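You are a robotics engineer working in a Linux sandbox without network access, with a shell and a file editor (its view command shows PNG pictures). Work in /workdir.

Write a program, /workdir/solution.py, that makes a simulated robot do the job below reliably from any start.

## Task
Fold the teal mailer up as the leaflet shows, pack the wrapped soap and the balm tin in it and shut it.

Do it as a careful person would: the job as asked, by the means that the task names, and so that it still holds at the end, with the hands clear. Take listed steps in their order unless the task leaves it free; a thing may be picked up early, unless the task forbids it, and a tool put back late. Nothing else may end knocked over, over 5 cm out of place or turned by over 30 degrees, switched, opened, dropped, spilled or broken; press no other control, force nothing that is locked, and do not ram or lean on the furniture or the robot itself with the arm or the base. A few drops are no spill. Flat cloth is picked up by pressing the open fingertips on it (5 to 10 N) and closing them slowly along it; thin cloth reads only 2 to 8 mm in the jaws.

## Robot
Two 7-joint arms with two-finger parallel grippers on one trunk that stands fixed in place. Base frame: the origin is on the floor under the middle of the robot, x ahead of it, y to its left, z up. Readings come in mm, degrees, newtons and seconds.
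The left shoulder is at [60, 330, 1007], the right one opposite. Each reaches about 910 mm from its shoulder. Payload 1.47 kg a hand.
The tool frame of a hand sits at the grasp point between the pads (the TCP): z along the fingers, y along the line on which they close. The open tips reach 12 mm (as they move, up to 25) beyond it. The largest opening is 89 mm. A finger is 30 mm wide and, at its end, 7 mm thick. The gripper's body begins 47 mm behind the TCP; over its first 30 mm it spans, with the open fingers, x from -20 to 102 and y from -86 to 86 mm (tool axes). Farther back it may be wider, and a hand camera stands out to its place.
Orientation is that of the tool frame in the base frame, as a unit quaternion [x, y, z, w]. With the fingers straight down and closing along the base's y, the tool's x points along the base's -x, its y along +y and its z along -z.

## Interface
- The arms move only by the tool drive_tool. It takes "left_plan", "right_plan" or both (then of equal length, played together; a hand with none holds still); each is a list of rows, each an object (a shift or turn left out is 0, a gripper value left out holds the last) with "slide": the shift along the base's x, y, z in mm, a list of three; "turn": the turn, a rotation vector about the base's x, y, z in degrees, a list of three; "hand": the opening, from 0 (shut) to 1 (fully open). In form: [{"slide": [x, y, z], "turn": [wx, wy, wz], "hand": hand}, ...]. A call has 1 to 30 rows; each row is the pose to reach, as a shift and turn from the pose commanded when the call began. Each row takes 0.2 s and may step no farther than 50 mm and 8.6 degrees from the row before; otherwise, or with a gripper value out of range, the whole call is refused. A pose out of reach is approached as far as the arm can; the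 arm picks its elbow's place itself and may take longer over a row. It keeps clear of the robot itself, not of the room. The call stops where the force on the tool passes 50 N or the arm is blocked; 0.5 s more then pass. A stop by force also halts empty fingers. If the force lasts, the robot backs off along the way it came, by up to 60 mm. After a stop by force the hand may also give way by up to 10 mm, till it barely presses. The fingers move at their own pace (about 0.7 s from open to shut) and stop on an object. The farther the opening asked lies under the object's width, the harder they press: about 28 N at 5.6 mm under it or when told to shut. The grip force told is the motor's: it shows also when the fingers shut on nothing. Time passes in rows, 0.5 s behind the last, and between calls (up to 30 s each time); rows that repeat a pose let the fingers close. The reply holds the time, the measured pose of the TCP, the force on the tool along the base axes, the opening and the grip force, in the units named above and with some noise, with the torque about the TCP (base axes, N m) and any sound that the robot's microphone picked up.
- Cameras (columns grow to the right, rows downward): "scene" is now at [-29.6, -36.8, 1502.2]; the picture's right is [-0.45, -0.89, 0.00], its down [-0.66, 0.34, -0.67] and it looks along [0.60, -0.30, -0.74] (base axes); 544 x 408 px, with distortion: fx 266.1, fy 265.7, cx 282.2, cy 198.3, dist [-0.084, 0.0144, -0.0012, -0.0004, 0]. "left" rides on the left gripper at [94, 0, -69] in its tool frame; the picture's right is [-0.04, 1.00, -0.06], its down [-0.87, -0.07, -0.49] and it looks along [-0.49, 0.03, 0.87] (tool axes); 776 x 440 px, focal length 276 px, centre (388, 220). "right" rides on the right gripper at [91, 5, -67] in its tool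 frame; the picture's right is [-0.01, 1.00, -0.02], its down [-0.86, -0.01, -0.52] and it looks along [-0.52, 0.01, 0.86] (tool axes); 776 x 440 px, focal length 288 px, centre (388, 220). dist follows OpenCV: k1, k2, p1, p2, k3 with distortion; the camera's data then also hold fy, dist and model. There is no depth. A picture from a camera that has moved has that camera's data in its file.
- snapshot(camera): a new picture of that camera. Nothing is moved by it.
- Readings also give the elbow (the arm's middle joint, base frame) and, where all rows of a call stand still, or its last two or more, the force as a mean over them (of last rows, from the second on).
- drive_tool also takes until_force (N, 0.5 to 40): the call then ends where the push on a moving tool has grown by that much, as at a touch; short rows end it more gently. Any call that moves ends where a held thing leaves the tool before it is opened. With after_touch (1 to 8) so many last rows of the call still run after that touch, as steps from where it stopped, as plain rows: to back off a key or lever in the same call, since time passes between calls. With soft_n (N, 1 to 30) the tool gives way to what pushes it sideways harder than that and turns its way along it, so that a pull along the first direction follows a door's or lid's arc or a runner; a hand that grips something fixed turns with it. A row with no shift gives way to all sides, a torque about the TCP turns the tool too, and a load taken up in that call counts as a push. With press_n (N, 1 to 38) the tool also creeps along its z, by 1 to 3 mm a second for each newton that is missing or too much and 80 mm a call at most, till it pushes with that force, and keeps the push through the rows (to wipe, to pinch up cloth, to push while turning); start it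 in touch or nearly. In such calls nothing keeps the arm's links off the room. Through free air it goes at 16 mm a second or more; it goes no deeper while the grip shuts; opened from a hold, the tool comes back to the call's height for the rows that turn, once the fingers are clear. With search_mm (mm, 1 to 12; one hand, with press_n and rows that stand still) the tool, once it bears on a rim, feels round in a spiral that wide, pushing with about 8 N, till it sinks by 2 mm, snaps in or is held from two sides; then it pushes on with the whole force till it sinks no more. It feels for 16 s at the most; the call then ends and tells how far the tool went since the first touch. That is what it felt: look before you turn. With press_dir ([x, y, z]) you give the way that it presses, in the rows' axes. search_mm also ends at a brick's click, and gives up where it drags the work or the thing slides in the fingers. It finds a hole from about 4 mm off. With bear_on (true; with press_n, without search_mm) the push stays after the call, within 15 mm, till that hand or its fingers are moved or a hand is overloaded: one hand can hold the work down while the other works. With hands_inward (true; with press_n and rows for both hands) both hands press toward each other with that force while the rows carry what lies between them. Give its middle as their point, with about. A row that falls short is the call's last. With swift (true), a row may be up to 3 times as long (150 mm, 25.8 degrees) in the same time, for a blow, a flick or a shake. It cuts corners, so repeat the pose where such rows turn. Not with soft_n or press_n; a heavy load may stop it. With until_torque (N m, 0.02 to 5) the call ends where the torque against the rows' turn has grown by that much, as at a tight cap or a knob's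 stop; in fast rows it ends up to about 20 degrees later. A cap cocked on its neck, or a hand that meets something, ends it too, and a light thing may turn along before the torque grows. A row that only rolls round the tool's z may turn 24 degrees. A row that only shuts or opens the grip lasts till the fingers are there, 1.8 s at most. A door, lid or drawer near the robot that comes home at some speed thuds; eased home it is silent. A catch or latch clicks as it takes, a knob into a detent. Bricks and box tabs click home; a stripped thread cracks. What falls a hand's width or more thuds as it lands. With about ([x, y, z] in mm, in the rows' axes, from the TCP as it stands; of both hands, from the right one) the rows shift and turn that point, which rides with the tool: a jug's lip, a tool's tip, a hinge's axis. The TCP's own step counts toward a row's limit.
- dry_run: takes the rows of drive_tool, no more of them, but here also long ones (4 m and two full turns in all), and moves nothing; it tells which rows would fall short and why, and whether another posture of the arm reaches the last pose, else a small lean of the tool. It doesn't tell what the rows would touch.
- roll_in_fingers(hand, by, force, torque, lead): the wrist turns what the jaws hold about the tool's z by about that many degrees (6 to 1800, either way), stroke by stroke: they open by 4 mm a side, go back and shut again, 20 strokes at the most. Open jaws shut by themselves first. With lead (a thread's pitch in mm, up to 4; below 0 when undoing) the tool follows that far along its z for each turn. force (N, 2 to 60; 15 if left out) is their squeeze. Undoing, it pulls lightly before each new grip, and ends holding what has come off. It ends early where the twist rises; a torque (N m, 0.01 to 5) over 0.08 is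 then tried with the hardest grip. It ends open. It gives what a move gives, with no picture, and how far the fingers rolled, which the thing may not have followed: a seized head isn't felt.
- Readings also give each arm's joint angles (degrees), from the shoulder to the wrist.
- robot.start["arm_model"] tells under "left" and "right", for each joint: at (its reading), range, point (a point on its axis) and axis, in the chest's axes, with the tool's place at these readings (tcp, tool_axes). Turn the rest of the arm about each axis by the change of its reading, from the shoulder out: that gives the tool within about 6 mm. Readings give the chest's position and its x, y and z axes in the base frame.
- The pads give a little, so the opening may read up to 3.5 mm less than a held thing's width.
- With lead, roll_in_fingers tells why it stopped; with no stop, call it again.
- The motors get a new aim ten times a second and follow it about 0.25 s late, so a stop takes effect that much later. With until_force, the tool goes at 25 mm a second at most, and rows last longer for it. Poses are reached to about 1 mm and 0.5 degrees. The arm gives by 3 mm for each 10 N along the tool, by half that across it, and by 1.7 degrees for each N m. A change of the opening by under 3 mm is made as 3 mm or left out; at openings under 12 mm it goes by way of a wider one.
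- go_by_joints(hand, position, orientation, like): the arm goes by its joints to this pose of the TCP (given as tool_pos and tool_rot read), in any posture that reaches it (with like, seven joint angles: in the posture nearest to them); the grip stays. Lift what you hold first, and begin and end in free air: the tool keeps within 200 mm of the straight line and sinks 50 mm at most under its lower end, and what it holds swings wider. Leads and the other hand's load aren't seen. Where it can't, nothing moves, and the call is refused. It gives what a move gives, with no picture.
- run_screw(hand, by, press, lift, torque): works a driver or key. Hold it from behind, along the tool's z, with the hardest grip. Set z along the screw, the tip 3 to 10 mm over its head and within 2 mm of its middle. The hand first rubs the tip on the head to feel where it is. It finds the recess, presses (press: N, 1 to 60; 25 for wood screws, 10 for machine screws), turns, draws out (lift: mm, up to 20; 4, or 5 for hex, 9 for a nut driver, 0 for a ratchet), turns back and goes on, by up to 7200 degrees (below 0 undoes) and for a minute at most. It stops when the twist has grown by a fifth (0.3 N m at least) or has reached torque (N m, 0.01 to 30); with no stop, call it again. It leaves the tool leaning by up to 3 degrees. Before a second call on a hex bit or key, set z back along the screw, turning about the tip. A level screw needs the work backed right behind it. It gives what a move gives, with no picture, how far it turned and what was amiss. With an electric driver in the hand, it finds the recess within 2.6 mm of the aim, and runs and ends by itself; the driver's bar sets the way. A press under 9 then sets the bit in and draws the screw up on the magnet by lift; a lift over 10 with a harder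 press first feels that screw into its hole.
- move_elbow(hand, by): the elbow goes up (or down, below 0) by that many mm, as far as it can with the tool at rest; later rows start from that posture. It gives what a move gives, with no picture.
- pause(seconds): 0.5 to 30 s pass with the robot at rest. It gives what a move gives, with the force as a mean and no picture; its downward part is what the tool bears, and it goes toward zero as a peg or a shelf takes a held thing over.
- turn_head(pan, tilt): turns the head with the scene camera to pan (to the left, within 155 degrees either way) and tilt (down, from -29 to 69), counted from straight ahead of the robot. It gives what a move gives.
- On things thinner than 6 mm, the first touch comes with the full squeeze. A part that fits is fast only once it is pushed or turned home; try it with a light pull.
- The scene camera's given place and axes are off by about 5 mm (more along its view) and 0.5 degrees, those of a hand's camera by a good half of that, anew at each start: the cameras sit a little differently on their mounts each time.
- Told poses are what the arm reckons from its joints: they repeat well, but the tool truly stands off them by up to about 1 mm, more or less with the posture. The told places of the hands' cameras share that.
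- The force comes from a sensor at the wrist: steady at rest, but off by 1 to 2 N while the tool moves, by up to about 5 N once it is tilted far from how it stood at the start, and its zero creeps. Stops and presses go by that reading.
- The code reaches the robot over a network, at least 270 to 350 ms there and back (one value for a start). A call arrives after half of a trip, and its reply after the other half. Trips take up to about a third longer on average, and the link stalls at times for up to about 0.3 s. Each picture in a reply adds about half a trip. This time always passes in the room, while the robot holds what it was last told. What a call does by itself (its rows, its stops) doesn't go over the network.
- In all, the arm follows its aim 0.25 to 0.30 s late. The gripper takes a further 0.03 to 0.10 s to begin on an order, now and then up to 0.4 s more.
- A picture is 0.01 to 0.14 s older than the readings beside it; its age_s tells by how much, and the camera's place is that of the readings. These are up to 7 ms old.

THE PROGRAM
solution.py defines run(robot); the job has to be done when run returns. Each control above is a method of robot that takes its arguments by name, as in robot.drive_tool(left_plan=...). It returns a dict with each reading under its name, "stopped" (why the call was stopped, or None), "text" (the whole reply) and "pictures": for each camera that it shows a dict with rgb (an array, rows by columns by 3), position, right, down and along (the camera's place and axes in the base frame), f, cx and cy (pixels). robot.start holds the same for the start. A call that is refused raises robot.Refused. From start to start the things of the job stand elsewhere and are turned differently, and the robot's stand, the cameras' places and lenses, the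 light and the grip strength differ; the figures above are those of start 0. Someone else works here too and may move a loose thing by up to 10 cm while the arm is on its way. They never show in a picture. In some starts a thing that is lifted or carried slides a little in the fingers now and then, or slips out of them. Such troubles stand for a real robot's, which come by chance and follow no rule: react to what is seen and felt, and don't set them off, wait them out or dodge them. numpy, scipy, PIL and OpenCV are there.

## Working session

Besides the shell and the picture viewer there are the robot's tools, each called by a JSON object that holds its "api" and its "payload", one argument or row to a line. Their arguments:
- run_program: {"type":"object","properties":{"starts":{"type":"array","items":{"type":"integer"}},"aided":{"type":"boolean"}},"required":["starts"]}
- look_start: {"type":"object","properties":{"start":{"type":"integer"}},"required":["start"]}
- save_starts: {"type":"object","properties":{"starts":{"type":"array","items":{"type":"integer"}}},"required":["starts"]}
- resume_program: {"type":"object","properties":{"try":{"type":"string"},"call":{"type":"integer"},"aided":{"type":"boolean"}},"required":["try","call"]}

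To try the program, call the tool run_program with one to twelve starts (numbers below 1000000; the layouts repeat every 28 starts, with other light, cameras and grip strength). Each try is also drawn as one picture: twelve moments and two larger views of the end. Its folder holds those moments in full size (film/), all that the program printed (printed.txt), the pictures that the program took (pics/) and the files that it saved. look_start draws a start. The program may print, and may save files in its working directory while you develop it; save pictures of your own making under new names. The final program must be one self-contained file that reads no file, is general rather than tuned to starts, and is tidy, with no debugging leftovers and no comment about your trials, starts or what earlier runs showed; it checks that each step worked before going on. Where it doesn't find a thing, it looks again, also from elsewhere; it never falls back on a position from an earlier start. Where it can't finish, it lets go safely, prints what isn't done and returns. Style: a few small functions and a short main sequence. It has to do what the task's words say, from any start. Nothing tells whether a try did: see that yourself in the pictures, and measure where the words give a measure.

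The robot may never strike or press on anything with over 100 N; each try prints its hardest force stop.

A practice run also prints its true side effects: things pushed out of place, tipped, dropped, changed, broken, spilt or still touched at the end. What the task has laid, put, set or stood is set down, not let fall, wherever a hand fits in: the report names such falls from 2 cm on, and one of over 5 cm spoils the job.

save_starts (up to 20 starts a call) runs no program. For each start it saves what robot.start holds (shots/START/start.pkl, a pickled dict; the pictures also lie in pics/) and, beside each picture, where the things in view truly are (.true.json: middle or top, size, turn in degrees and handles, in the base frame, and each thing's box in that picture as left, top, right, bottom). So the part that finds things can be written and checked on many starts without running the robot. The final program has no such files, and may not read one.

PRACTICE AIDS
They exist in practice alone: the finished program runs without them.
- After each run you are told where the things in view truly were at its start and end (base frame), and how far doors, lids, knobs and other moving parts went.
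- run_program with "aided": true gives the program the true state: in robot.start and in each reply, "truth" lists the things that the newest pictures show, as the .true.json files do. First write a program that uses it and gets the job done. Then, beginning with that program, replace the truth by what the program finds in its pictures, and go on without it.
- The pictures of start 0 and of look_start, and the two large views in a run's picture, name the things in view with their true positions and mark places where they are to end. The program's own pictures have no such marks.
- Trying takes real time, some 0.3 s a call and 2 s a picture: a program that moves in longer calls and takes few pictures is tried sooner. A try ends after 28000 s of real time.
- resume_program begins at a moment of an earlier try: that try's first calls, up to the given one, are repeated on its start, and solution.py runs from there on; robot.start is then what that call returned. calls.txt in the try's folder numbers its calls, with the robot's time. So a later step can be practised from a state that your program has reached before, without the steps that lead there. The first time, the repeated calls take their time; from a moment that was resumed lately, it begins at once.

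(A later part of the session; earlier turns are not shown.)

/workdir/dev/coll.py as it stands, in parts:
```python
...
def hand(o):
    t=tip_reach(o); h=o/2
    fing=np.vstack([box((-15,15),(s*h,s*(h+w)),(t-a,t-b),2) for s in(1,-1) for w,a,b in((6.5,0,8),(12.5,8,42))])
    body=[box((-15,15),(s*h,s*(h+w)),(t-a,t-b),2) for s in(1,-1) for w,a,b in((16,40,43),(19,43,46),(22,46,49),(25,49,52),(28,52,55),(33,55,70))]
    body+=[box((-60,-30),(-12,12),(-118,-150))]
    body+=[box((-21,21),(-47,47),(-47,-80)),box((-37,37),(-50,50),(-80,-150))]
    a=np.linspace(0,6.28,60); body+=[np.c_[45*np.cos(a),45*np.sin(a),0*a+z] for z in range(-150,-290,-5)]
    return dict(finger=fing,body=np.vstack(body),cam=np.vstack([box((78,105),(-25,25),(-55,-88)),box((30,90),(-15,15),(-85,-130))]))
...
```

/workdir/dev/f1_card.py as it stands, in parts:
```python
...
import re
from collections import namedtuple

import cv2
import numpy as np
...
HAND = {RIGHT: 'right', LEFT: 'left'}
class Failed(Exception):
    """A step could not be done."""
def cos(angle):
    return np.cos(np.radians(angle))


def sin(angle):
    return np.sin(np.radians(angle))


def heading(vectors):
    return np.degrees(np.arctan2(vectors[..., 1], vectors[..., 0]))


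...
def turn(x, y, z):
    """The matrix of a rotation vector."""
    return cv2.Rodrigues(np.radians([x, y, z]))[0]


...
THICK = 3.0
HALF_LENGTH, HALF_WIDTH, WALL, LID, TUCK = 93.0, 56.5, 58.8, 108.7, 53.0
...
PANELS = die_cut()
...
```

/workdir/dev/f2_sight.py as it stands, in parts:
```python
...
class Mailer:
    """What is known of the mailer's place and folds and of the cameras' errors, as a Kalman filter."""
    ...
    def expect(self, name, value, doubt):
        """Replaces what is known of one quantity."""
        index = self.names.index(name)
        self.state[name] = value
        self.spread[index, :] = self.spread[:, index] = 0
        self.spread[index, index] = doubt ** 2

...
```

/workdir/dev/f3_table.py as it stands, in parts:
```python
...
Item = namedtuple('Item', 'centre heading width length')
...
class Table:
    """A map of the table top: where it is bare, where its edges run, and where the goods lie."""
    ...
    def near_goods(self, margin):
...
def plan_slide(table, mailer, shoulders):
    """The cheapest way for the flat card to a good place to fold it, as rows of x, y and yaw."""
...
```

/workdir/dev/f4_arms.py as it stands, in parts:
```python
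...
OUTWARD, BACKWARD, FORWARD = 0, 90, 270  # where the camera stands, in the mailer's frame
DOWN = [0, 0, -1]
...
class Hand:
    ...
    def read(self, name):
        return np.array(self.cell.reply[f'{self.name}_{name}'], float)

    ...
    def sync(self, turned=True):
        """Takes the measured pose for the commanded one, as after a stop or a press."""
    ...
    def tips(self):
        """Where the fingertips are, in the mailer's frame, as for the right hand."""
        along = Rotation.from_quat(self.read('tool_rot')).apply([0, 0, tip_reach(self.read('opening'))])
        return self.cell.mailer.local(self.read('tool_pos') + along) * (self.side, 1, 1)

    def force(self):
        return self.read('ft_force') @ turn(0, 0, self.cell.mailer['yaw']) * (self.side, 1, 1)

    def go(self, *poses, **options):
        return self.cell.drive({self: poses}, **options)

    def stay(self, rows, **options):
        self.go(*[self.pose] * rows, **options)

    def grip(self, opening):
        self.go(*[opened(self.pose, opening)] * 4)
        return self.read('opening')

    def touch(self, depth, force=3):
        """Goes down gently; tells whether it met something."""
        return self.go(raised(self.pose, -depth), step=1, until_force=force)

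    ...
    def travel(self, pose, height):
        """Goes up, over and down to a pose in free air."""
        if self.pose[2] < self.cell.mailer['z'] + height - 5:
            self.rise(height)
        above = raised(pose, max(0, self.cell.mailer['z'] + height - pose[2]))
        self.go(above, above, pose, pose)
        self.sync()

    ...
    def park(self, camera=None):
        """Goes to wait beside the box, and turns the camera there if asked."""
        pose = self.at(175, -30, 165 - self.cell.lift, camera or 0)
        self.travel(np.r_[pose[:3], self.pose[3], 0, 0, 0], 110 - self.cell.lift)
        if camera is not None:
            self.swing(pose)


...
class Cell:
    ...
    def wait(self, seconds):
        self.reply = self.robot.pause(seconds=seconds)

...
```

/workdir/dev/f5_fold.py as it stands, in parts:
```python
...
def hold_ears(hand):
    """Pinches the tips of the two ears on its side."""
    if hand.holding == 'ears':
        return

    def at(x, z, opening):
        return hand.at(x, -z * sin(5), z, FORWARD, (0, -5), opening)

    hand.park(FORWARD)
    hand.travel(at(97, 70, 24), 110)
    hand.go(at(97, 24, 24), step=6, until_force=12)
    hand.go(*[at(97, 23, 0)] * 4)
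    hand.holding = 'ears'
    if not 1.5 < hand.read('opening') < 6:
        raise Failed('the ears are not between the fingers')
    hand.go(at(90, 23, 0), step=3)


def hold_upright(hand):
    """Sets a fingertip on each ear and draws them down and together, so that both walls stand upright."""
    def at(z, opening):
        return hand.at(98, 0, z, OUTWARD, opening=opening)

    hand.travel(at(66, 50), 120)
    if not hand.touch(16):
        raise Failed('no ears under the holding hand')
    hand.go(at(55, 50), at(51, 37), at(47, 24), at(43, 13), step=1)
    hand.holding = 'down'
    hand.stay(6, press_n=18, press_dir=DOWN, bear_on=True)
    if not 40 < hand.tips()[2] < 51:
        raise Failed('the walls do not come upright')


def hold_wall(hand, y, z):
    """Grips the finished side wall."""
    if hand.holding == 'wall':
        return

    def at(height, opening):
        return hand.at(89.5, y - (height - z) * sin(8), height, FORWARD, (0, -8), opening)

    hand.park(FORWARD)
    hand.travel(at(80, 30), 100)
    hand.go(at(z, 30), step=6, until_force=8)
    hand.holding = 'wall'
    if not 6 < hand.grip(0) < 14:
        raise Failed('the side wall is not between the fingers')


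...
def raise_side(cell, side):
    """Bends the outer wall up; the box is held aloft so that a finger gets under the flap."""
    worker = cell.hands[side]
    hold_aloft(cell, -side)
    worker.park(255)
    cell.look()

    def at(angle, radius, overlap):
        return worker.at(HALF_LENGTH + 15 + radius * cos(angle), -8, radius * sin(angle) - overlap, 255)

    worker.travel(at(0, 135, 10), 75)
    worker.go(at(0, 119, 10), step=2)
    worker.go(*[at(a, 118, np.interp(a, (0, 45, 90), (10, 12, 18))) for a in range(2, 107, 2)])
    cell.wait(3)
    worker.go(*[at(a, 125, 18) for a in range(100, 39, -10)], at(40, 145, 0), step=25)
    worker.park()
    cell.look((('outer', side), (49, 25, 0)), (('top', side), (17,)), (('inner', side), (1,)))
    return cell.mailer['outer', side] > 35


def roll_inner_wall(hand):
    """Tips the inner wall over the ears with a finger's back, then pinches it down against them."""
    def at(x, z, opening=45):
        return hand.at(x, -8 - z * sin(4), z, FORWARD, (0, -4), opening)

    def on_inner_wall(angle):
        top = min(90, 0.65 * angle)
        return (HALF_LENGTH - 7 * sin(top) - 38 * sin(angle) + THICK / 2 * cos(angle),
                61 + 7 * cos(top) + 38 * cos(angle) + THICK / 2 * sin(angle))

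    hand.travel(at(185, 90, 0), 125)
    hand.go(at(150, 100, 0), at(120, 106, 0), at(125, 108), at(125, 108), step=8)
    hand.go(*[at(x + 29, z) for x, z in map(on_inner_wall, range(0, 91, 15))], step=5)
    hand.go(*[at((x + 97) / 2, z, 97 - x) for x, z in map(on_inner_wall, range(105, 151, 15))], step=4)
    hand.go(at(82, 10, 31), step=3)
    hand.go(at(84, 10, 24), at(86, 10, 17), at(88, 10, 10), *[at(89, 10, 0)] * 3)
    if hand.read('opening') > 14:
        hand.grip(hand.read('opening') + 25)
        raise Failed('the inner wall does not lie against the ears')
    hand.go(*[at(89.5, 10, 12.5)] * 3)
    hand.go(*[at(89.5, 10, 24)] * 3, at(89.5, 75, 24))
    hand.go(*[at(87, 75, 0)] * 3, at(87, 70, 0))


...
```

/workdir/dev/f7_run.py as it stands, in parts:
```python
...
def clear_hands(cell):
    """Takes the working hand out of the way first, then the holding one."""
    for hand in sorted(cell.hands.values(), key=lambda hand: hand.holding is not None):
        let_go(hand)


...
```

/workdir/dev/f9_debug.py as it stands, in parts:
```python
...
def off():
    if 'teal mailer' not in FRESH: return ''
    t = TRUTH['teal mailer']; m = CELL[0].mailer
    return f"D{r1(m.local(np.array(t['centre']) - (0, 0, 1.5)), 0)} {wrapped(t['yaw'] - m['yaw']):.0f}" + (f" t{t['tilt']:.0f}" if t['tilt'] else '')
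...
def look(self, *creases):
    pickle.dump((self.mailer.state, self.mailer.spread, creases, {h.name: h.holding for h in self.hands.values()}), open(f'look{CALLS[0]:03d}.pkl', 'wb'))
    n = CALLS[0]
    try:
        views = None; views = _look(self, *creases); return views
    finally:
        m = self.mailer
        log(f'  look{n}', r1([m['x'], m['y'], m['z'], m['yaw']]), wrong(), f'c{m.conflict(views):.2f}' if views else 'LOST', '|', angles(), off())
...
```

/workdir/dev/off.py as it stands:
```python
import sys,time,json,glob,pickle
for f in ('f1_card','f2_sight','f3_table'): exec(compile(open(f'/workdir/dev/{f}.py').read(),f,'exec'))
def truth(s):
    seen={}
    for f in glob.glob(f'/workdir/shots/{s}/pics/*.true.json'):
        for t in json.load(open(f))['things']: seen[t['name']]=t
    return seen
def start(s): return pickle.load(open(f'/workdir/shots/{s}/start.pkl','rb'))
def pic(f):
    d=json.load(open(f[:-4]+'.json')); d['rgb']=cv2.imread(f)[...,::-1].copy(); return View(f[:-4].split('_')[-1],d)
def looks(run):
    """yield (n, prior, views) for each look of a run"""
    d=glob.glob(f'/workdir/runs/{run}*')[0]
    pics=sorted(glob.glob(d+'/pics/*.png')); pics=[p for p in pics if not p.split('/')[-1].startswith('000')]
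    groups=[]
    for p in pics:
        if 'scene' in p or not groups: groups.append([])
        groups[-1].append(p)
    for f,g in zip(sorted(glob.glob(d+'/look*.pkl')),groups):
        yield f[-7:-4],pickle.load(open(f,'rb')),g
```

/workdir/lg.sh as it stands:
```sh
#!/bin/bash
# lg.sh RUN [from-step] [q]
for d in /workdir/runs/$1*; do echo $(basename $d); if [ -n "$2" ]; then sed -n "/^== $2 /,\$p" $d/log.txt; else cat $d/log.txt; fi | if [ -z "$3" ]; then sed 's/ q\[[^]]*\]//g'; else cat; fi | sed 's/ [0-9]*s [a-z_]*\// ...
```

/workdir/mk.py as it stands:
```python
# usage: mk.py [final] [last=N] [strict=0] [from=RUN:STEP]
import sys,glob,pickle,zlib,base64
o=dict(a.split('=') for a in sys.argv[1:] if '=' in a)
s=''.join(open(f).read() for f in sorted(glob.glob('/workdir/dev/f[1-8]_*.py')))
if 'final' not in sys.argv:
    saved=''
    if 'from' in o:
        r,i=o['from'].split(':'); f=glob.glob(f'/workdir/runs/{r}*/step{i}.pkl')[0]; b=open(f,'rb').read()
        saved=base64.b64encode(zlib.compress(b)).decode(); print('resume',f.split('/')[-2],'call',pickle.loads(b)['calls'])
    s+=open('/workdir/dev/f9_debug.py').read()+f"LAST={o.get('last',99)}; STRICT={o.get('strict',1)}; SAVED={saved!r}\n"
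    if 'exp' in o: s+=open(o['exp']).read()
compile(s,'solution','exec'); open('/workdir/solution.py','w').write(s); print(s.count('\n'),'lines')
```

{"api": "resume_program", "payload": {
  "try": "070_start21",
  "call": 222,
  "aided": true
}}

```text
start 21: the program ran to its end; ended at 684 s after 64 calls; force stops 0; side effects: gift box left side is still touched; gift box left inner is still touched; picture: runs/072_start21/film.png
truly, at the start (base frame, mm): teal mailer middle [562.0, 138.0, 735.0], turned -34.0 degrees; wrapped soap middle [809.0, -56.0, 743.0], turned 170.0 degrees; teal mailer inside top [564.0, 141.0, 737.0], turned -34.0 degrees; balm tin middle [606.0, -74.0, 742.0], turned -16.0 degrees; teal mailer left wall top middle [433.0, 225.0, 735.0], turned to 0.0 degrees (shut 90.0, open 0.0); teal mailer left inner wall middle [406.0, 244.0, 735.0], turned to 0.0 degrees (shut 90.0, open 0.0); teal mailer left outer wall middle [460.0, 207.0, 735.0], turned to -0.0 degrees (shut 90.0, open 0.0); teal mailer left front ear middle [420.0, 132.0, 735.0], turned to -0.0 degrees (shut 90.0, open 0.0); teal mailer left back ear middle [515.0, 273.0, 735.0], turned to 0.0 degrees (shut 90.0, open 0.0); teal mailer front wall middle [514.0, 67.0, 735.0], turned to 0.0 degrees (shut 90.0, open 0.0); teal mailer back wall middle [611.0, 209.0, 735.0], turned to -0.0 degrees (shut 90.0, open 0.0); teal mailer left lid wing middle [573.0, 338.0, 735.0], turned to 0.0 degrees (shut 90.0, open 0.0); teal mailer right front ear middle [610.0, 3.0, 735.0], turned to -0.0 degrees (shut 90.0, open 0.0); scrap tin middle [407.0, 440.0, 748.0], turned -82.0 degrees; teal mailer lid middle [658.0, 279.0, 735.0], turned to -0.0 degrees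 (shut 90.0, open 0.0); teal mailer right outer wall middle [664.0, 69.0, 735.0], turned to -0.0 degrees (shut 90.0, open 0.0)
truly, at the end (base frame, mm): teal mailer middle [581.0, 117.0, 735.0], turned -79.0 degrees; wrapped soap middle [809.0, -56.0, 743.0], turned 170.0 degrees; teal mailer inside top [585.0, 118.0, 737.0], turned -79.0 degrees; balm tin middle [584.0, -86.0, 742.0], turned -17.0 degrees; teal mailer left wall top middle [564.0, 205.0, 794.0], turned to 88.5 degrees (shut 90.0, open 0.0); teal mailer left inner wall middle [565.0, 202.0, 765.0], turned to 92.0 degrees (shut 90.0, open 0.0); teal mailer left outer wall middle [563.0, 209.0, 765.0], turned to 89.8 degrees (shut 90.0, open 0.0); teal mailer left front ear middle [533.0, 200.0, 763.0], turned to 89.5 degrees (shut 90.0, open 0.0); teal mailer left back ear middle [595.0, 211.0, 764.0], turned to 89.5 degrees (shut 90.0, open 0.0); teal mailer left lid wing middle [618.0, 229.0, 850.0], turned to 4.1 degrees (shut 90.0, open 0.0); teal mailer front wall middle [525.0, 106.0, 765.0], turned to 90.3 degrees (shut 90.0, open 0.0); teal mailer back wall middle [637.0, 128.0, 765.0], turned to 89.2 degrees (shut 90.0, open 0.0); teal mailer lid middle [639.0, 128.0, 849.0], turned to -1.2 degrees (shut 90.0, open 0.0); teal mailer right lid wing middle [659.0, 26.0, 850.0], turned to -1.5 degrees (shut 90.0, open 0.0); teal mailer right inner wall middle [616.0, -65.0, 757.0], turned to 1.1 degrees (shut 90.0, open 0.0); teal mailer right front ear middle [567.0, 17.0, 763.0], turned to 77.8 degrees (shut 90.0, open 0.0)
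truly, parts that move: teal mailer left wall top turns from 90 (shut) to 0 (open) degrees: 0 at the start, 0 to 98.9 on the way, 88.5 at the end; teal mailer left inner wall turns from 90 (shut) to 0 (open) degrees: 0 at the start, 0 to 108.4 on the way, 92 at the end; teal mailer left outer wall turns from 90 (shut) to 0 (open) degrees: -0 at the start, -0 to 90.4 on the way, 89.8 at the end; teal mailer left front ear turns from 90 (shut) to 0 (open) degrees: -0 at the start, -0 to 90 on the way, 89.5 at the end; teal mailer left back ear turns from 90 (shut) to 0 (open) degrees: 0 at the start, 0 to 90 on the way, 89.5 at the end; teal mailer front wall turns from 90 (shut) to 0 (open) degrees: 0 at the start, 0 to 91.1 on the way, 90.3 at the end; teal mailer back wall turns from 90 (shut) to 0 (open) degrees: -0 at the start, -0 to 90.5 on the way, 89.2 at the end; teal mailer left lid wing turns from 90 (shut) to 0 (open) degrees: 0 at the start, 0 to 4.2 on the way, 4.1 at the end
CHECK FAILED 11 lock the right inner wall #286 bw=89 fw=90 lbe=90 lfe=90 liw=92 llw=4 low=90 lwt=88 rbe=69 rfe=78 row=10 rwt=8 D[0,-1,-1] -0
END 11 #286 bw=89 fw=90 lbe=90 lfe=90 liw=92 llw=4 low=90 lwt=88 rbe=69 rfe=78 row=10 rwt=8 D[0,-1,-1] -0
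```

```bash
cd /workdir && ./lg.sh 072
```

```text
072_start21
== 10 lock the left inner wall call 223
#224 carry:917 r[89.1,-0.4,-21.0] F[0.5,0.0,0.4] o3 bw=73 fw=75 llw=4 lwt=8 rbe=89 rfe=90 row=40 rwt=8 D[0,1,-46] 0
#225 grip:630 r[89.2,-1.4,23.7] F[0.3,0.5,0.0] o22 rbe=79 rfe=79 D[0,1,-1] 0
  look229 [580.4,118.2,734.2,-80.2]  c0.08 |  D[-1,1,-1] 0
#234 touch:635 r[98.2,0.4,58.3] F[0.4,0.0,0.9] o50  D[-1,1,-1] 0
#235 hold_upright:889 r[96.9,1.4,46.9] F[0.8,0.9,5.2] o11 bw=86 fw=86 row=25 D[-1,1,-1] 0
#236 hold_upright:891 r[96.8,4.1,41.7] F[1.9,-1.8,16.0] o11 bw=90 fw=91 l=-5 row=9 D[-1,1,-1] 0
  look238 [580.6,117.8,734.2,-80.4] fw:78/91 riw:-10/1 c0.04 |  D[-1,1,-1] 0
#242 roll_inner_wall:1108 l[124.4,-12.6,112.0] F[-0.2,3.4,4.4] o45 H[1,-2,18] lfe=89 liw=11 low=74 lwt=22 D[-1,1,-1] 0
#243 roll_inner_wall:1109 l[77.9,-12.3,67.2] F[0.4,0.1,2.2] o45 H[1,-2,18] lbe=90 low=90 lwt=74 D[-1,1,-1] 0
#244 roll_inner_wall:1110 l[81.0,-10.1,29.8] F[-3.0,1.1,1.9] o31 H[1,-2,18] liw=48 lwt=99 D[-1,1,-1] 0
#245 roll_inner_wall:1111 l[82.1,-8.6,11.5] F[-1.9,0.6,2.2] o31 H[1,-2,18] liw=60 D[-1,1,-1] 0
#246 roll_inner_wall:1112 l[89.7,-8.6,12.8] F[1.5,-2.9,8.0] o9 H[1,-1,17] liw=108 lwt=72 D[-1,1,-1] 0
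#247 roll_inner_wall:1116 l[90.0,-8.5,10.4] F[-0.6,0.5,0.6] o12 H[1,-2,17] liw=101 lwt=79 D[-1,1,-1] 0
#248 roll_inner_wall:1117 l[89.4,-13.4,76.1] F[-0.5,0.6,0.7] o24 H[1,-1,18]  D[-1,1,-1] 0
#249 roll_inner_wall:1118 l[87.0,-13.2,70.5] F[-0.6,0.7,0.6] o0 H[1,-2,17]  D[-1,1,-1] 0
#250 touch:635 l[86.8,-12.9,63.8] F[-0.4,0.7,0.9] o0 H[1,-1,17] liw=98 lwt=81 D[-1,1,-1] 0
  !#250 lock_side/touch:635 heard: click,click
#251 lock_side:1138 l[85.9,-12.4,63.4] F[0.1,-2.1,8.1] o0 H[1,-1,17]  D[-1,1,-1] 0
#252 lock_side:1139 l[85.4,-12.6,62.5] F[0.5,-5.4,15.8] o0 H[0,0,17] liw=91 lwt=88 D[-1,1,-1] 0
  look254 [581.1,118.2,734.2,-80.4] fw:77/91 riw:-8/1 c0.03 |  D[-1,0,-1] 0
== 11 lock the right inner wall call 256
  look258 [580.4,115.7,734.2,-79.3]  c0.08 |  D[0,1,-1] 0
#265 hold_wall:906 l[89.8,-7.1,24.8] F[-0.7,0.7,0.6] o30  D[0,1,-1] 0
#266 grip:630 l[89.7,-7.1,24.8] F[-0.5,0.5,0.7] o9  D[-1,1,-1] 0
  look268 [581.5,116.8,734.2,-79.0]  c0.08 |  D[0,0,-1] -0
#273 roll_inner_wall:1108 r[125.5,-15.9,108.6] F[0.3,0.1,0.0] o45 H[0,0,1]  D[0,0,-1] -0
#274 roll_inner_wall:1109 r[78.1,-12.6,66.9] F[0.4,-0.3,0.2] o45 H[-1,1,1]  D[0,0,-1] -0
#275 roll_inner_wall:1110 r[81.8,-10.1,29.0] F[0.1,0.2,0.3] o31 H[0,1,1] rfe=82 row=12 D[0,0,-1] -0
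#276 roll_inner_wall:1111 r[82.3,-9.1,10.3] F[0.5,-0.2,-0.2] o31 H[0,1,1]  D[0,0,-1] -0
#277 roll_inner_wall:1112 r[88.9,-9.0,10.6] F[0.4,0.0,0.0] o3 H[-1,1,1] rfe=90 D[0,0,-1] -0
#278 roll_inner_wall:1116 r[89.8,-8.2,10.1] F[-0.6,-0.1,0.5] o13 H[-1,1,1] rbe=72 rfe=84 D[0,0,-1] -0
#279 roll_inner_wall:1117 r[90.1,-13.2,75.6] F[0.5,0.0,-0.3] o23 H[0,1,1] rbe=69 rfe=78 D[0,0,-1] -0
#280 roll_inner_wall:1118 r[87.7,-12.9,70.2] F[0.3,0.1,-0.1] o0 H[-1,1,1]  D[0,0,-1] -0
#281 touch:635 r[87.6,-13.0,56.8] F[0.4,0.2,0.2] o0 H[-1,0,1]  D[0,0,-1] -0
  look283 [581.6,116.9,734.2,-78.8] rwt:91/8 riw:88/1 c0.17 |  D[0,-1,-1] -0
CHECK FAILED 11 lock the right inner wall #286 bw=89 fw=90 lbe=90 lfe=90 liw=92 llw=4 low=90 lwt=88 rbe=69 rfe=78 row=10 rwt=8 D[0,-1,-1] -0
END 11 #286 bw=89 fw=90 lbe=90 lfe=90 liw=92 llw=4 low=90 lwt=88 rbe=69 rfe=78 row=10 rwt=8 D[0,-1,-1] -0
```

```bash
cd /workdir && python3 - <<'E'
s=open('dev/f5_fold.py').read()
a=s.index("def hold_upright"); b=s.index("def hold_wall")
s=s[:a]+'''def hold_upright(hand):
    """Sets a fingertip on each ear and draws them in, down and together, so that both walls stand upright."""
    def at(x, z, opening):
        return hand.at(x, -1, z, OUTWARD, opening=opening)

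    hand.travel(at(99, 66, 50), 120)
    if not hand.touch(16):
        raise Failed('no ears under the holding hand')
    hand.go(at(98, 56, 50), at(92, 54, 46), at(90, 51, 37), at(90, 47, 24), at(90, 43, 13), step=1.2)
    hand.holding = 'down'
    hand.stay(6, press_n=12, press_dir=DOWN, bear_on=True)
    if not 38 < hand.tips()[2] < 49:
        raise Failed('the walls do not come upright')


'''+s[b:]
a=s.index("def roll_inner_wall")
s=s[:a]+'''def at_side_wall(hand, x, z, opening):
    return hand.at(x, -8 - z * sin(4), z, FORWARD, (0, -4), opening)


def stand_outer_wall(hand):
    """Pushes the outer wall upright with the back of a finger."""
    first = np.clip(hand.cell.mailer['outer', hand.side] - 8, 8, 35)
    arc = [at_side_wall(hand, HALF_LENGTH + 14 + 122 * cos(a), 120 * sin(a) - 14, 0) for a in np.linspace(first, 85, 14)]
    hand.go(at_side_wall(hand, 240, 140, 0), at_side_wall(hand, 245, 120 * sin(first), 0), *arc[:1])
    hand.sync()
    hand.go(*arc, *[at_side_wall(hand, 125, 106, 45)] * 3, step=10)


def roll_inner_wall(hand):
    """Tips the inner wall over the ears with the same finger, then pinches it down against them."""
    at = partial(at_side_wall, hand)

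    def on_inner_wall(angle):
        top = min(90, 0.65 * angle)
        return (HALF_LENGTH - 7 * sin(top) - 38 * sin(angle) + THICK / 2 * cos(angle),
                61 + 7 * cos(top) + 38 * cos(angle) + THICK / 2 * sin(angle))

    hand.go(*[at(x + 29, z, 45) for x, z in map(on_inner_wall, range(0, 91, 15))], step=5)
    hand.go(*[at((x + 97) / 2, z, 97 - x) for x, z in map(on_inner_wall, range(105, 151, 15))], step=4)
    if hand.force()[2] < 9:
        hand.go(at(82, 10, 31), at(84, 10, 24), at(86, 10, 17), at(88, 10, 10), *[at(89, 10, 0)] * 3, step=3)
    if not 7 < hand.read('opening') < 14:
        hand.grip(hand.read('opening') + 25)
        raise Failed('the inner wall does not lie against the ears')
    hand.go(*[at(89.5, 10, 12.5)] * 3)
    hand.go(*[at(89.5, 10, 26)] * 3, at(89.5, 75, 26))
    hand.go(*[at(87, 75, 0)] * 3, at(87, 70, 0))


def lock_side(cell, side, other_done):
    """Rolls the inner wall in and presses on its top till the tabs click into the floor."""
    holder, worker = cell.hands[-side], cell.hands[side]
    clear_hands(cell)
    holder.park(FORWARD if other_done else OUTWARD)
    worker.park(FORWARD)
    cell.look()
    if other_done:
        hold_wall(holder, -8, 25)
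    stand_outer_wall(worker)
    if not other_done:
        cell.look((('outer', side), (86,)))
        hold_upright(holder)
    cell.clicks = 0
    roll_inner_wall(worker)
    if worker.touch(14):
        worker.stay(6, press_n=8, press_dir=DOWN, bear_on=True)
        worker.stay(6, press_n=16, press_dir=DOWN)
    worker.park()
    if cell.clicks < 2:
        return False
    for panel in ('front', 'back', *[(name, side) for name in ('front ear', 'back ear', 'outer', 'top', 'inner')]):
        cell.mailer.expect(panel, 90, 0.01)
    return True
'''
open('/tmp/new5.py','w').write(s)
E
```

```text
(no output)
```

```bash
cd /workdir && python3 - <<'E'
s=open('/tmp/new5.py').read()
s=s.replace('''    stand_outer_wall(worker)
    if not other_done:
        cell.look((('outer', side), (86,)))
        hold_upright(holder)
''','''    else:
        hold_upright(holder)
    cell.look((('outer', side), (45, 25, 10)))
    stand_outer_wall(worker)
''')
s=s.replace('''    hand.go(at(97, 24, 24), step=6, until_force=12)
    hand.go(*[at(97, 23, 0)] * 4)
''','''    hand.go(at(97, 34, 24), at(94, 34, 18), at(91, 34, 12), at(91, 34, 12), at(90, 20, 12), *[at(90, 20, 0)] * 4, step=6)
''').replace("    hand.go(at(90, 23, 0), step=3)\n","")
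s=s.replace('''range(2, 107, 2)])
    cell.wait(3)''','''range(2, 107, 2)])
    cell.wait(6)''')
open('dev/f5_fold.py','w').write(s)
s=open('dev/f1_card.py').read()
s=s.replace("from collections import namedtuple\n","from collections import namedtuple\nfrom functools import partial\n")
open('dev/f1_card.py','w').write(s)
E
python3 mk.py
```

```text
1288 lines
```

{"api": "run_program", "payload": {
  "starts": [13,19],
  "aided": true
}}

```text
start 13: the program ran to its end; ended at 591 s after 249 calls; force stops 0; side effects: scrap tin was pushed out of place; gift box left front ear is still touched; picture: runs/073_start13/film.png
truly, at the start (base frame, mm): teal mailer middle [489.0, -284.0, 735.0], turned 19.0 degrees; wrapped soap middle [454.0, -496.0, 743.0], turned -10.0 degrees; teal mailer inside top [488.0, -280.0, 736.0], turned 19.0 degrees; balm tin middle [591.0, -544.0, 742.0], turned -35.0 degrees; teal mailer tuck flap middle [409.0, -46.0, 735.0], turned to -0.0 degrees (shut 90.0, open 0.0); scrap tin middle [381.0, 55.0, 747.0], turned -86.0 degrees; teal mailer right lid wing middle [533.0, -89.0, 735.0], turned to 0.0 degrees (shut 90.0, open 0.0); teal mailer lid middle [435.0, -122.0, 735.0], turned to -0.0 degrees (shut 90.0, open 0.0); knurled top nut middle [425.0, 255.0, 870.0], turned -90.0 degrees; chrome handle middle [392.0, 255.0, 853.0], turned -90.0 degrees; teal mailer right back ear middle [571.0, -167.0, 735.0], turned to 0.0 degrees (shut 90.0, open 0.0); teal mailer back wall middle [462.0, -202.0, 735.0], turned to -0.0 degrees (shut 90.0, open 0.0); teal mailer left lid wing middle [336.0, -155.0, 735.0], turned to 0.0 degrees (shut 90.0, open 0.0); chrome dome middle [425.0, 255.0, 826.0], turned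 -90.0 degrees; teal mailer left front ear middle [407.0, -401.0, 735.0], turned to -0.0 degrees (shut 90.0, open 0.0); teal mailer left back ear middle [353.0, -240.0, 735.0], turned to 0.0 degrees (shut 90.0, open 0.0)
truly, at the end (base frame, mm): teal mailer middle [467.0, -116.0, 757.0], turned -106.0 degrees; wrapped soap middle [454.0, -496.0, 743.0], turned -10.0 degrees; teal mailer inside top [471.0, -117.0, 757.0], turned -106.0 degrees; balm tin middle [591.0, -544.0, 742.0], turned -35.0 degrees; teal mailer left front ear middle [458.0, -19.0, 812.0], turned to 83.7 degrees (shut 90.0, open 0.0); teal mailer left outer wall middle [505.0, -10.0, 781.0], turned to 48.3 degrees (shut 90.0, open 0.0); teal mailer left wall top middle [519.0, 8.0, 805.0], turned to 9.9 degrees (shut 90.0, open 0.0); teal mailer left inner wall middle [532.0, 21.0, 831.0], turned to 1.4 degrees (shut 90.0, open 0.0); teal mailer left back ear middle [541.0, -37.0, 777.0], turned to 73.7 degrees (shut 90.0, open 0.0); teal mailer front wall middle [410.0, -101.0, 805.0], turned to 58.0 degrees (shut 90.0, open 0.0); teal mailer left lid wing middle [609.0, -50.0, 835.0], turned to 0.0 degrees (shut 90.0, open 0.0); teal mailer back wall middle [535.0, -135.0, 762.0], turned to 74.5 degrees (shut 90.0, open 0.0); teal mailer right front ear middle [408.0, -199.0, 807.0], turned to 79.3 degrees (shut 90.0, open 0.0); teal mailer lid middle [581.0, -150.0, 831.0], turned to 0.8 degrees (shut 90.0, open 0.0); teal mailer right lid wing middle [552.0, -249.0, 831.0], turned to 4.6 degrees (shut 90.0, open 0.0); teal mailer right wall top middle [426.0, -266.0, 754.0], turned to 0.2 degrees (shut 90.0, open 0.0)
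truly, parts that move: teal mailer tuck flap turns from 90 (shut) to 0 (open) degrees: -0 at the start, -0 to -0 on the way, 0 at the end; teal mailer right lid wing turns from 90 (shut) to 0 (open) degrees: 0 at the start, -1.1 to 15.8 on the way, 4.6 at the end; teal mailer lid turns from 90 (shut) to 0 (open) degrees: -0 at the start, -0 to 14.1 on the way, 0.8 at the end; teal mailer right back ear turns from 90 (shut) to 0 (open) degrees: 0 at the start, -4.6 to 134.2 on the way, 76.7 at the end; teal mailer back wall turns from 90 (shut) to 0 (open) degrees: -0 at the start, -0 to 92.3 on the way, 74.5 at the end; teal mailer left lid wing turns from 90 (shut) to 0 (open) degrees: 0 at the start, 0 to 0 on the way, 0 at the end; teal mailer left front ear turns from 90 (shut) to 0 (open) degrees: -0 at the start, -7 to 137 on the way, 83.7 at the end; teal mailer left back ear turns from 90 (shut) to 0 (open) degrees: 0 at the start, -4.6 to 129.8 on the way, 73.7 at the end
  !#23 slide_stroke/rise:639 stopped in row 3 (right hand): the held thing left the tool; the commanded pose is now the measured one
  !#51 slide_stroke/rise:639 stopped in row 3 (left hand): the held thing left the tool; the commanded pose is now the measured one
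  !#65 slide_stroke/rise:639 stopped in row 3 (left hand): the held thing left the tool; the commanded pose is now the measured one
  !#79 slide_stroke/rise:639 stopped in row 3 (left hand): the held thing left the tool; the commanded pose is now the measured one
  !#136 raise_back/swing:955 stopped in row 8 (right hand): the held thing left the tool; the commanded pose is now the measured one
FAILED 9 raise the right outer wall #249 the mailer is not where or how it should be
END 9 #249 bw=74 fw=58 lbe=74 lfe=84 low=48 lwt=10 rbe=77 rfe=79 rlw=5 D[-105,-46,-22] -51 t20

start 19: the program ran to its end; ended at 417 s after 170 calls; force stops 0; side effects: gift box right front ear is still touched; picture: runs/073_start19/film.png
truly, at the start (base frame, mm): teal mailer middle [498.0, -192.0, 737.0], turned 165.0 degrees; wrapped soap middle [504.0, -565.0, 745.0], turned 164.0 degrees; teal mailer inside top [497.0, -196.0, 739.0], turned 165.0 degrees; balm tin middle [644.0, -545.0, 744.0], turned 26.0 degrees; teal mailer right lid wing middle [353.0, -330.0, 737.0], turned to 0.0 degrees (shut 90.0, open 0.0); teal mailer tuck flap middle [432.0, -434.0, 737.0], turned to -0.0 degrees (shut 90.0, open 0.0); teal mailer lid middle [454.0, -356.0, 737.0], turned to -0.0 degrees (shut 90.0, open 0.0); teal mailer right back ear middle [365.0, -243.0, 737.0], turned to 0.0 degrees (shut 90.0, open 0.0); teal mailer back wall middle [476.0, -275.0, 737.0], turned to -0.0 degrees (shut 90.0, open 0.0); scrap tin middle [454.0, 66.0, 750.0], turned -45.0 degrees; knurled top nut middle [454.0, 257.0, 872.0], turned -82.0 degrees; teal mailer right front ear middle [410.0, -80.0, 737.0], turned to -0.0 degrees (shut 90.0, open 0.0); chrome handle middle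 [422.0, 253.0, 856.0], turned -82.0 degrees; teal mailer front wall middle [521.0, -109.0, 737.0], turned to 0.0 degrees (shut 90.0, open 0.0); teal mailer left lid wing middle [553.0, -384.0, 737.0], turned to 0.0 degrees (shut 90.0, open 0.0); teal mailer right outer wall middle [380.0, -159.0, 737.0], turned to -0.0 degrees (shut 90.0, open 0.0)
truly, at the end (base frame, mm): teal mailer middle [506.0, -201.0, 759.0], turned -103.0 degrees; wrapped soap middle [504.0, -565.0, 745.0], turned 164.0 degrees; teal mailer inside top [510.0, -202.0, 759.0], turned -103.0 degrees; balm tin middle [644.0, -545.0, 744.0], turned 26.0 degrees; teal mailer right front ear middle [453.0, -283.0, 813.0], turned to 85.7 degrees (shut 90.0, open 0.0); teal mailer right outer wall middle [479.0, -321.0, 761.0], turned to -0.0 degrees (shut 90.0, open 0.0); teal mailer right back ear middle [534.0, -305.0, 777.0], turned to 77.6 degrees (shut 90.0, open 0.0); teal mailer right wall top middle [471.0, -353.0, 761.0], turned to 1.1 degrees (shut 90.0, open 0.0); teal mailer front wall middle [450.0, -188.0, 809.0], turned to 58.1 degrees (shut 90.0, open 0.0); teal mailer right inner wall middle [465.0, -385.0, 762.0], turned to 1.0 degrees (shut 90.0, open 0.0); teal mailer right lid wing middle [600.0, -328.0, 832.0], turned to 1.4 degrees (shut 90.0, open 0.0); teal mailer back wall middle [575.0, -217.0, 762.0], turned to 73.8 degrees (shut 90.0, open 0.0); teal mailer left front ear middle [475.0, -76.0, 807.0], turned to -1.1 degrees (shut 90.0, open 0.0); teal mailer lid middle [623.0, -227.0, 831.0], turned to 3.8 degrees (shut 90.0, open 0.0); teal mailer left inner wall middle [548.0, -18.0, 759.0], turned to 0.1 degrees (shut 90.0, open 0.0); teal mailer left wall top middle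 [541.0, -49.0, 759.0], turned to -0.1 degrees (shut 90.0, open 0.0)
truly, parts that move: teal mailer right lid wing turns from 90 (shut) to 0 (open) degrees: 0 at the start, -2.7 to 14.1 on the way, 1.4 at the end; teal mailer tuck flap turns from 90 (shut) to 0 (open) degrees: -0 at the start, -0 to -0 on the way, 0 at the end; teal mailer lid turns from 90 (shut) to 0 (open) degrees: -0 at the start, -0 to 15.9 on the way, 3.8 at the end; teal mailer right back ear turns from 90 (shut) to 0 (open) degrees: 0 at the start, -4 to 134.8 on the way, 77.6 at the end; teal mailer back wall turns from 90 (shut) to 0 (open) degrees: -0 at the start, -0 to 92.2 on the way, 73.8 at the end; teal mailer right front ear turns from 90 (shut) to 0 (open) degrees: -0 at the start, -6.2 to 137 on the way, 85.7 at the end; teal mailer front wall turns from 90 (shut) to 0 (open) degrees: 0 at the start, 0 to 137.8 on the way, 58.1 at the end; teal mailer left lid wing turns from 90 (shut) to 0 (open) degrees: 0 at the start, 0 to 0 on the way, 0 at the end
  !#23 slide_stroke/rise:639 stopped in row 3 (right hand): the held thing left the tool; the commanded pose is now the measured one
  !#51 slide_stroke/rise:639 stopped in row 3 (right hand): the held thing left the tool; the commanded pose is now the measured one
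  !#108 raise_back/swing:955 stopped in row 14 (right hand): the held thing left the tool; the commanded pose is now the measured one
FAILED 7 turn in the left ears #170 the mailer is not where or how it should be
END 7 #170 bw=74 fw=58 l=4 rbe=78 rfe=86 D[-80,-83,-23] -47 t22
```

```bash
cd /workdir; ./lg.sh 073 | grep -e '^==' -e look -e '!' -e '^0'
```

```text
073_start13
== 0 find the mailer call 0
== 1 measure the table call 0
  look3 [489.0,-284.7,734.4,18.5]  c0.02 |  D[0,1,-1] 1
  look12 [488.8,-284.7,732.6,18.5]  c0.02 |  D[0,1,1] 1
== 2 lay the card ready call 15
  !#23 slide_stroke/rise:639 stopped in row 3 (right hand): the held thing left the tool; the commanded pose is now the measured one
  look26 [461.8,-285.1,732.6,-15.8]  c0.02 |  D[0,0,1] -0
  look40 [435.0,-245.9,732.6,-59.8]  c0.02 |  D[-1,0,1] -0
  !#51 slide_stroke/rise:639 stopped in row 3 (left hand): the held thing left the tool; the commanded pose is now the measured one
  look54 [457.5,-175.6,732.6,-89.8]  c0.02 |  D[-1,-1,1] -0
  !#65 slide_stroke/rise:639 stopped in row 3 (left hand): the held thing left the tool; the commanded pose is now the measured one
  look68 [459.9,-134.0,732.6,-101.5]  c0.03 |  D[-1,-1,1] 0
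  !#79 slide_stroke/rise:639 stopped in row 3 (left hand): the held thing left the tool; the commanded pose is now the measured one
  look82 [455.4,-109.1,732.6,-102.5]  c0.02 |  D[-1,-1,1] 0
== 3 fold the front wall call 85
  look93 [455.0,-108.3,732.6,-102.3]  c0.02 |  D[-1,1,1] 0
  look113 [452.3,-109.5,732.6,-103.1]  c0.04 |  D[0,0,1] 0
== 4 raise the back wall call 116
  look124 [453.6,-111.2,732.6,-103.1]  c0.02 |  D[-1,-1,1] 0
  !#136 raise_back/swing:955 stopped in row 8 (right hand): the held thing left the tool; the commanded pose is now the measured one
  look140 [453.3,-111.0,732.6,-103.3]  c0.07 |  D[-1,-1,1] 0
== 5 fold the back wall call 144
  look152 [450.7,-108.4,732.6,-104.2]  c0.06 |  D[-1,-1,1] 0
  look160 [450.7,-108.5,732.6,-104.3]  c0.02 |  D[-1,-1,1] 0
== 6 turn in the right ears call 162
  look164 [450.9,-109.2,732.6,-104.3]  c0.08 |  D[-2,-1,1] 0
  look176 [450.9,-108.6,732.6,-104.3]  c0.15 |  D[-1,-1,1] 0
== 7 turn in the left ears call 180
  look184 [448.8,-106.6,732.6,-104.2]  c0.06 |  D[0,-1,1] 0
  look195 [468.7,-111.2,777.6,-99.2] rbe:76/89 c0.06 |  D[0,0,0] 0
  look208 [467.9,-111.5,777.6,-99.1] rbe:76/90 c0.08 |  D[-1,1,-1] 0 t1
== 8 raise the left outer wall call 212
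  look216 [475.2,-113.1,777.6,-99.7] rbe:76/90 c0.05 |  D[-1,1,-1] -0 t1
  look226 [475.5,-113.1,777.6,-99.8] rbe:76/90 c0.11 |  D[-1,0,-2] -0 t1
== 9 raise the right outer wall call 229
  look235 [477.6,-113.3,732.6,-100.1]  c0.16 |  D[-1,-1,1] 0
  look246 [564.5,-175.2,777.6,-54.8] fw:83/58 LOST |  D[-105,-46,-22] -51 t20
073_start19
== 0 find the mailer call 0
== 1 measure the table call 0
  look3 [498.2,-192.5,732.8,-195.3]  c0.04 |  D[0,0,3] 0
  look12 [498.2,-192.6,735.9,-195.3]  c0.03 |  D[0,-1,0] 0
== 2 lay the card ready call 15
  !#23 slide_stroke/rise:639 stopped in row 3 (right hand): the held thing left the tool; the commanded pose is now the measured one
  look26 [524.5,-176.2,735.9,-163.0]  c0.02 |  D[-1,-1,0] -0
  look40 [527.3,-206.4,735.9,-124.4]  c0.02 |  D[-1,-1,0] 0
  !#51 slide_stroke/rise:639 stopped in row 3 (right hand): the held thing left the tool; the commanded pose is now the measured one
  look54 [509.8,-206.7,735.9,-112.1]  c0.02 |  D[0,-1,0] 0
== 3 fold the front wall call 57
  look65 [509.3,-205.4,735.9,-112.0]  c0.02 |  D[0,1,0] 0
  look85 [506.0,-206.4,735.9,-112.1]  c0.05 |  D[1,0,0] 0
== 4 raise the back wall call 88
  look96 [507.9,-208.6,735.9,-112.2]  c0.02 |  D[0,0,0] 0
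  !#108 raise_back/swing:955 stopped in row 14 (right hand): the held thing left the tool; the commanded pose is now the measured one
  look112 [507.6,-208.5,735.9,-112.5]  c0.08 |  D[0,-1,0] -0
== 5 fold the back wall call 116
  look124 [504.4,-204.6,735.9,-112.5]  c0.07 |  D[0,0,0] -1
  look132 [504.2,-204.5,735.9,-112.5]  c0.05 |  D[1,0,0] -1
== 6 turn in the right ears call 134
  look136 [504.9,-205.4,735.9,-112.4]  c0.06 |  D[0,-1,0] -1
  look148 [504.6,-204.4,735.9,-112.9]  c0.08 |  D[0,-2,0] -0
== 7 turn in the left ears call 152
  look156 [500.4,-202.8,735.9,-112.0]  c0.07 |  D[-1,-1,0] -0
  look167 [619.5,-221.2,780.9,-56.2] fw:83/58 LOST |  D[-80,-83,-23] -47 t22
```

```bash
cd /workdir && ./lg.sh 073_start19 7; ./lg.sh 073_start13 7 | grep -e hold_ears -e carry; ./lg.sh 073_start19 4 | sed -n '12,17p'
```

```text
073_start19
== 7 turn in the left ears call 152
  look156 [500.4,-202.8,735.9,-112.0]  c0.07 |  D[-1,-1,0] -0
#163 hold_ears:874 r[89.6,-1.0,20.6] F[0.6,-0.5,2.0] o3 bw=78 rfe=89 D[-2,2,0] 2
#164 carry:916 r[89.4,-1.8,64.9] F[-0.6,-0.6,-0.7] o3 bw=74 fw=58 rfe=86 D[-4,-5,23] 4 t22
#165 carry:916 r[90.1,17.4,19.6] F[-0.4,-0.7,-0.8] o3  D[-3,5,-23] 9 t22
  look167 [619.5,-221.2,780.9,-56.2] fw:83/58 LOST |  D[-80,-83,-23] -47 t22
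FAILED 7 turn in the left ears #170 the mailer is not where or how it should be
END 7 #170 bw=74 fw=58 l=4 rbe=78 rfe=86 D[-80,-83,-23] -47 t22
#191 hold_ears:874 r[89.4,-1.5,20.6] F[0.3,-1.3,3.1] o3 bw=76 rbe=89 rfe=89 D[-1,-1,1] 0
#192 carry:916 r[90.2,-1.6,65.0] F[0.0,0.1,-0.5] o3  D[0,-1,44] 0
#193 carry:916 r[90.4,27.7,19.8] F[0.5,-0.2,-0.5] o3  D[-1,22,0] 5
#213 carry:916 r[90.2,-0.2,19.4] F[0.4,0.2,-0.7] o3  D[-1,1,-1] 0 t1
#214 carry:916 r[89.8,6.5,20.0] F[-0.1,0.1,-0.9] o3  D[-1,9,-1] -1 t1
#230 carry:916 r[89.7,0.5,-23.9] F[-0.1,-0.2,2.6] o3  D[-1,1,-44] -0
#242 hold_ears:874 l[90.0,-1.5,20.5] F[0.2,0.1,1.9] o3 lfe=89 low=48 D[0,1,1] -1
#243 carry:916 l[90.6,-1.6,65.3] F[0.6,0.4,-0.6] o3 fw=58 lfe=84 D[5,-10,24] -6 t20
#244 carry:916 l[90.6,-1.7,19.8] F[0.7,0.3,-0.2] o3  D[5,-10,-22] -6 t20
#105 pry:970 r[105.8,183.7,102.5] F[0.4,6.7,4.1] o23 H[2,-4,33] bw=31 l=16 rlw=14 D[0,-1,0] 0
#106 pry:971 H[1,6,4] H[2,-4,33]  D[0,-1,0] 0
#107 pry:972 r[103.9,231.9,5.8] F[-1.5,-0.7,1.4] o22 H[2,-4,33] bw=10 l=2 rlw=-0 D[0,-1,0] 0
#108 swing:955 r[104.0,176.5,93.9] F[-0.8,1.5,-0.3] o0 H[2,-4,33] bw=38 l=13 rlw=6 D[0,-1,0] 0
  !#108 raise_back/swing:955 stopped in row 14 (right hand): the held thing left the tool; the commanded pose is now the measured one
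#109 swing:955 r[102.8,75.5,138.7] F[-0.2,1.1,0.0] o0 H[2,-4,33] bw=81 D[0,-1,0] 0
```

View /workdir/runs/073_start13/film.png

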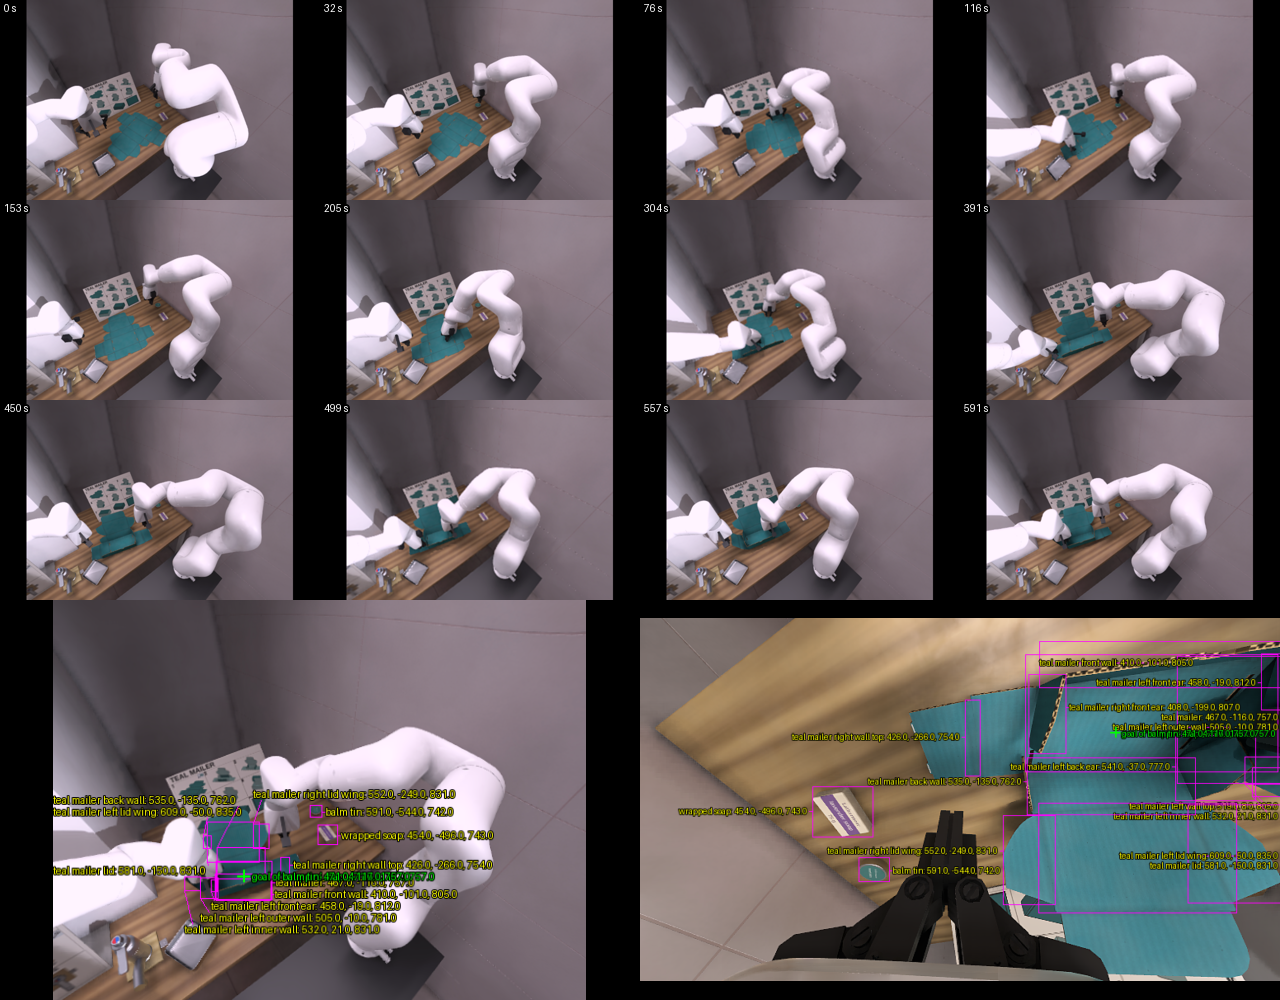

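```bash
cd /workdir && cat > /tmp/p1.py <<'E'
exec(open('/workdir/dev/off.py').read())
def load(run,i):
    S=pickle.load(open(glob.glob(f'/workdir/runs/{run}*/step{i}.pkl')[0],'rb'))
    m=Mailer(); m.state,m.spread=S['mailer']; t=Table(); t.__dict__.update(S['table']); t.goods={n:Item(*v) for n,v in S['goods'].items()}
    sh={k:np.array(S['start']['chest position'])+S['start']['arm_model'][HAND[k]]['point'][0] for k in HAND}
    return m,t,sh
def draw(m,t,way):
    im=np.zeros((*t.bare.shape,3),np.uint8); im[t.bare]=(90,90,90); im[t.wood]=(60,110,160); im[t.near_goods(0)]=(200,0,200)
    im=cv2.resize(im,None,fx=2,fy=2,interpolation=0)
    for w,c in [(w,(0,255,255)) for w in way[::10]]+[(way[0],(0,255,0)),(way[-1],(0,0,255))]:
        for *_,o in PANELS.values():
            p=np.array(o)@turn(0,0,w[2])[:2,:2].T+w[:2]
            if c!=(0,255,255): cv2.polylines(im,[np.int32(np.c_[(p[:,1]+850)/2,p[:,0]/2])],True,c,1)
    return im[::-1,::-1][100:450,200:750]
if __name__=='__main__':
  ims=[]
  for i in (2,3):
    m,t,sh=load(sys.argv[1],i); way=plan_slide(t,m,sh); print(len(way),way[[0,-1]].round(),sh,t.corner,heading(t.axes[:,0])); ims.append(draw(m,t,way))
  cv2.imwrite('/tmp/v.png',np.hstack(ims))
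E
python3 /tmp/p1.py 073_start13; python3 - <<'E'
exec(open('/workdir/dev/off.py').read())
print(truth(13)['scrap tin'])
E
```

```text
49 [[ 489. -285.   18.]
 [ 463. -169. -118.]] {1: array([  60. , -330. , 1007.1]), -1: array([  60. ,  330. , 1007.1])} [ 232.35768064 -647.38600662    0.        ] 0.5
1 [[ 455. -109. -102.]
 [ 455. -109. -102.]] {1: array([  60. , -330. , 1007.1]), -1: array([  60. ,  330. , 1007.1])} [ 232.8372856  -654.02885306    0.        ] 1.0
{'name': 'scrap tin', 'centre': [381.0, 55.0, 747.0], 'size': [117.0, 117.0, 27.0], 'yaw': -86.0, 'tilt': 0, 'foot_top_z': [733.0, 760.0], 'box': [412, 0, 563, 125]}
```

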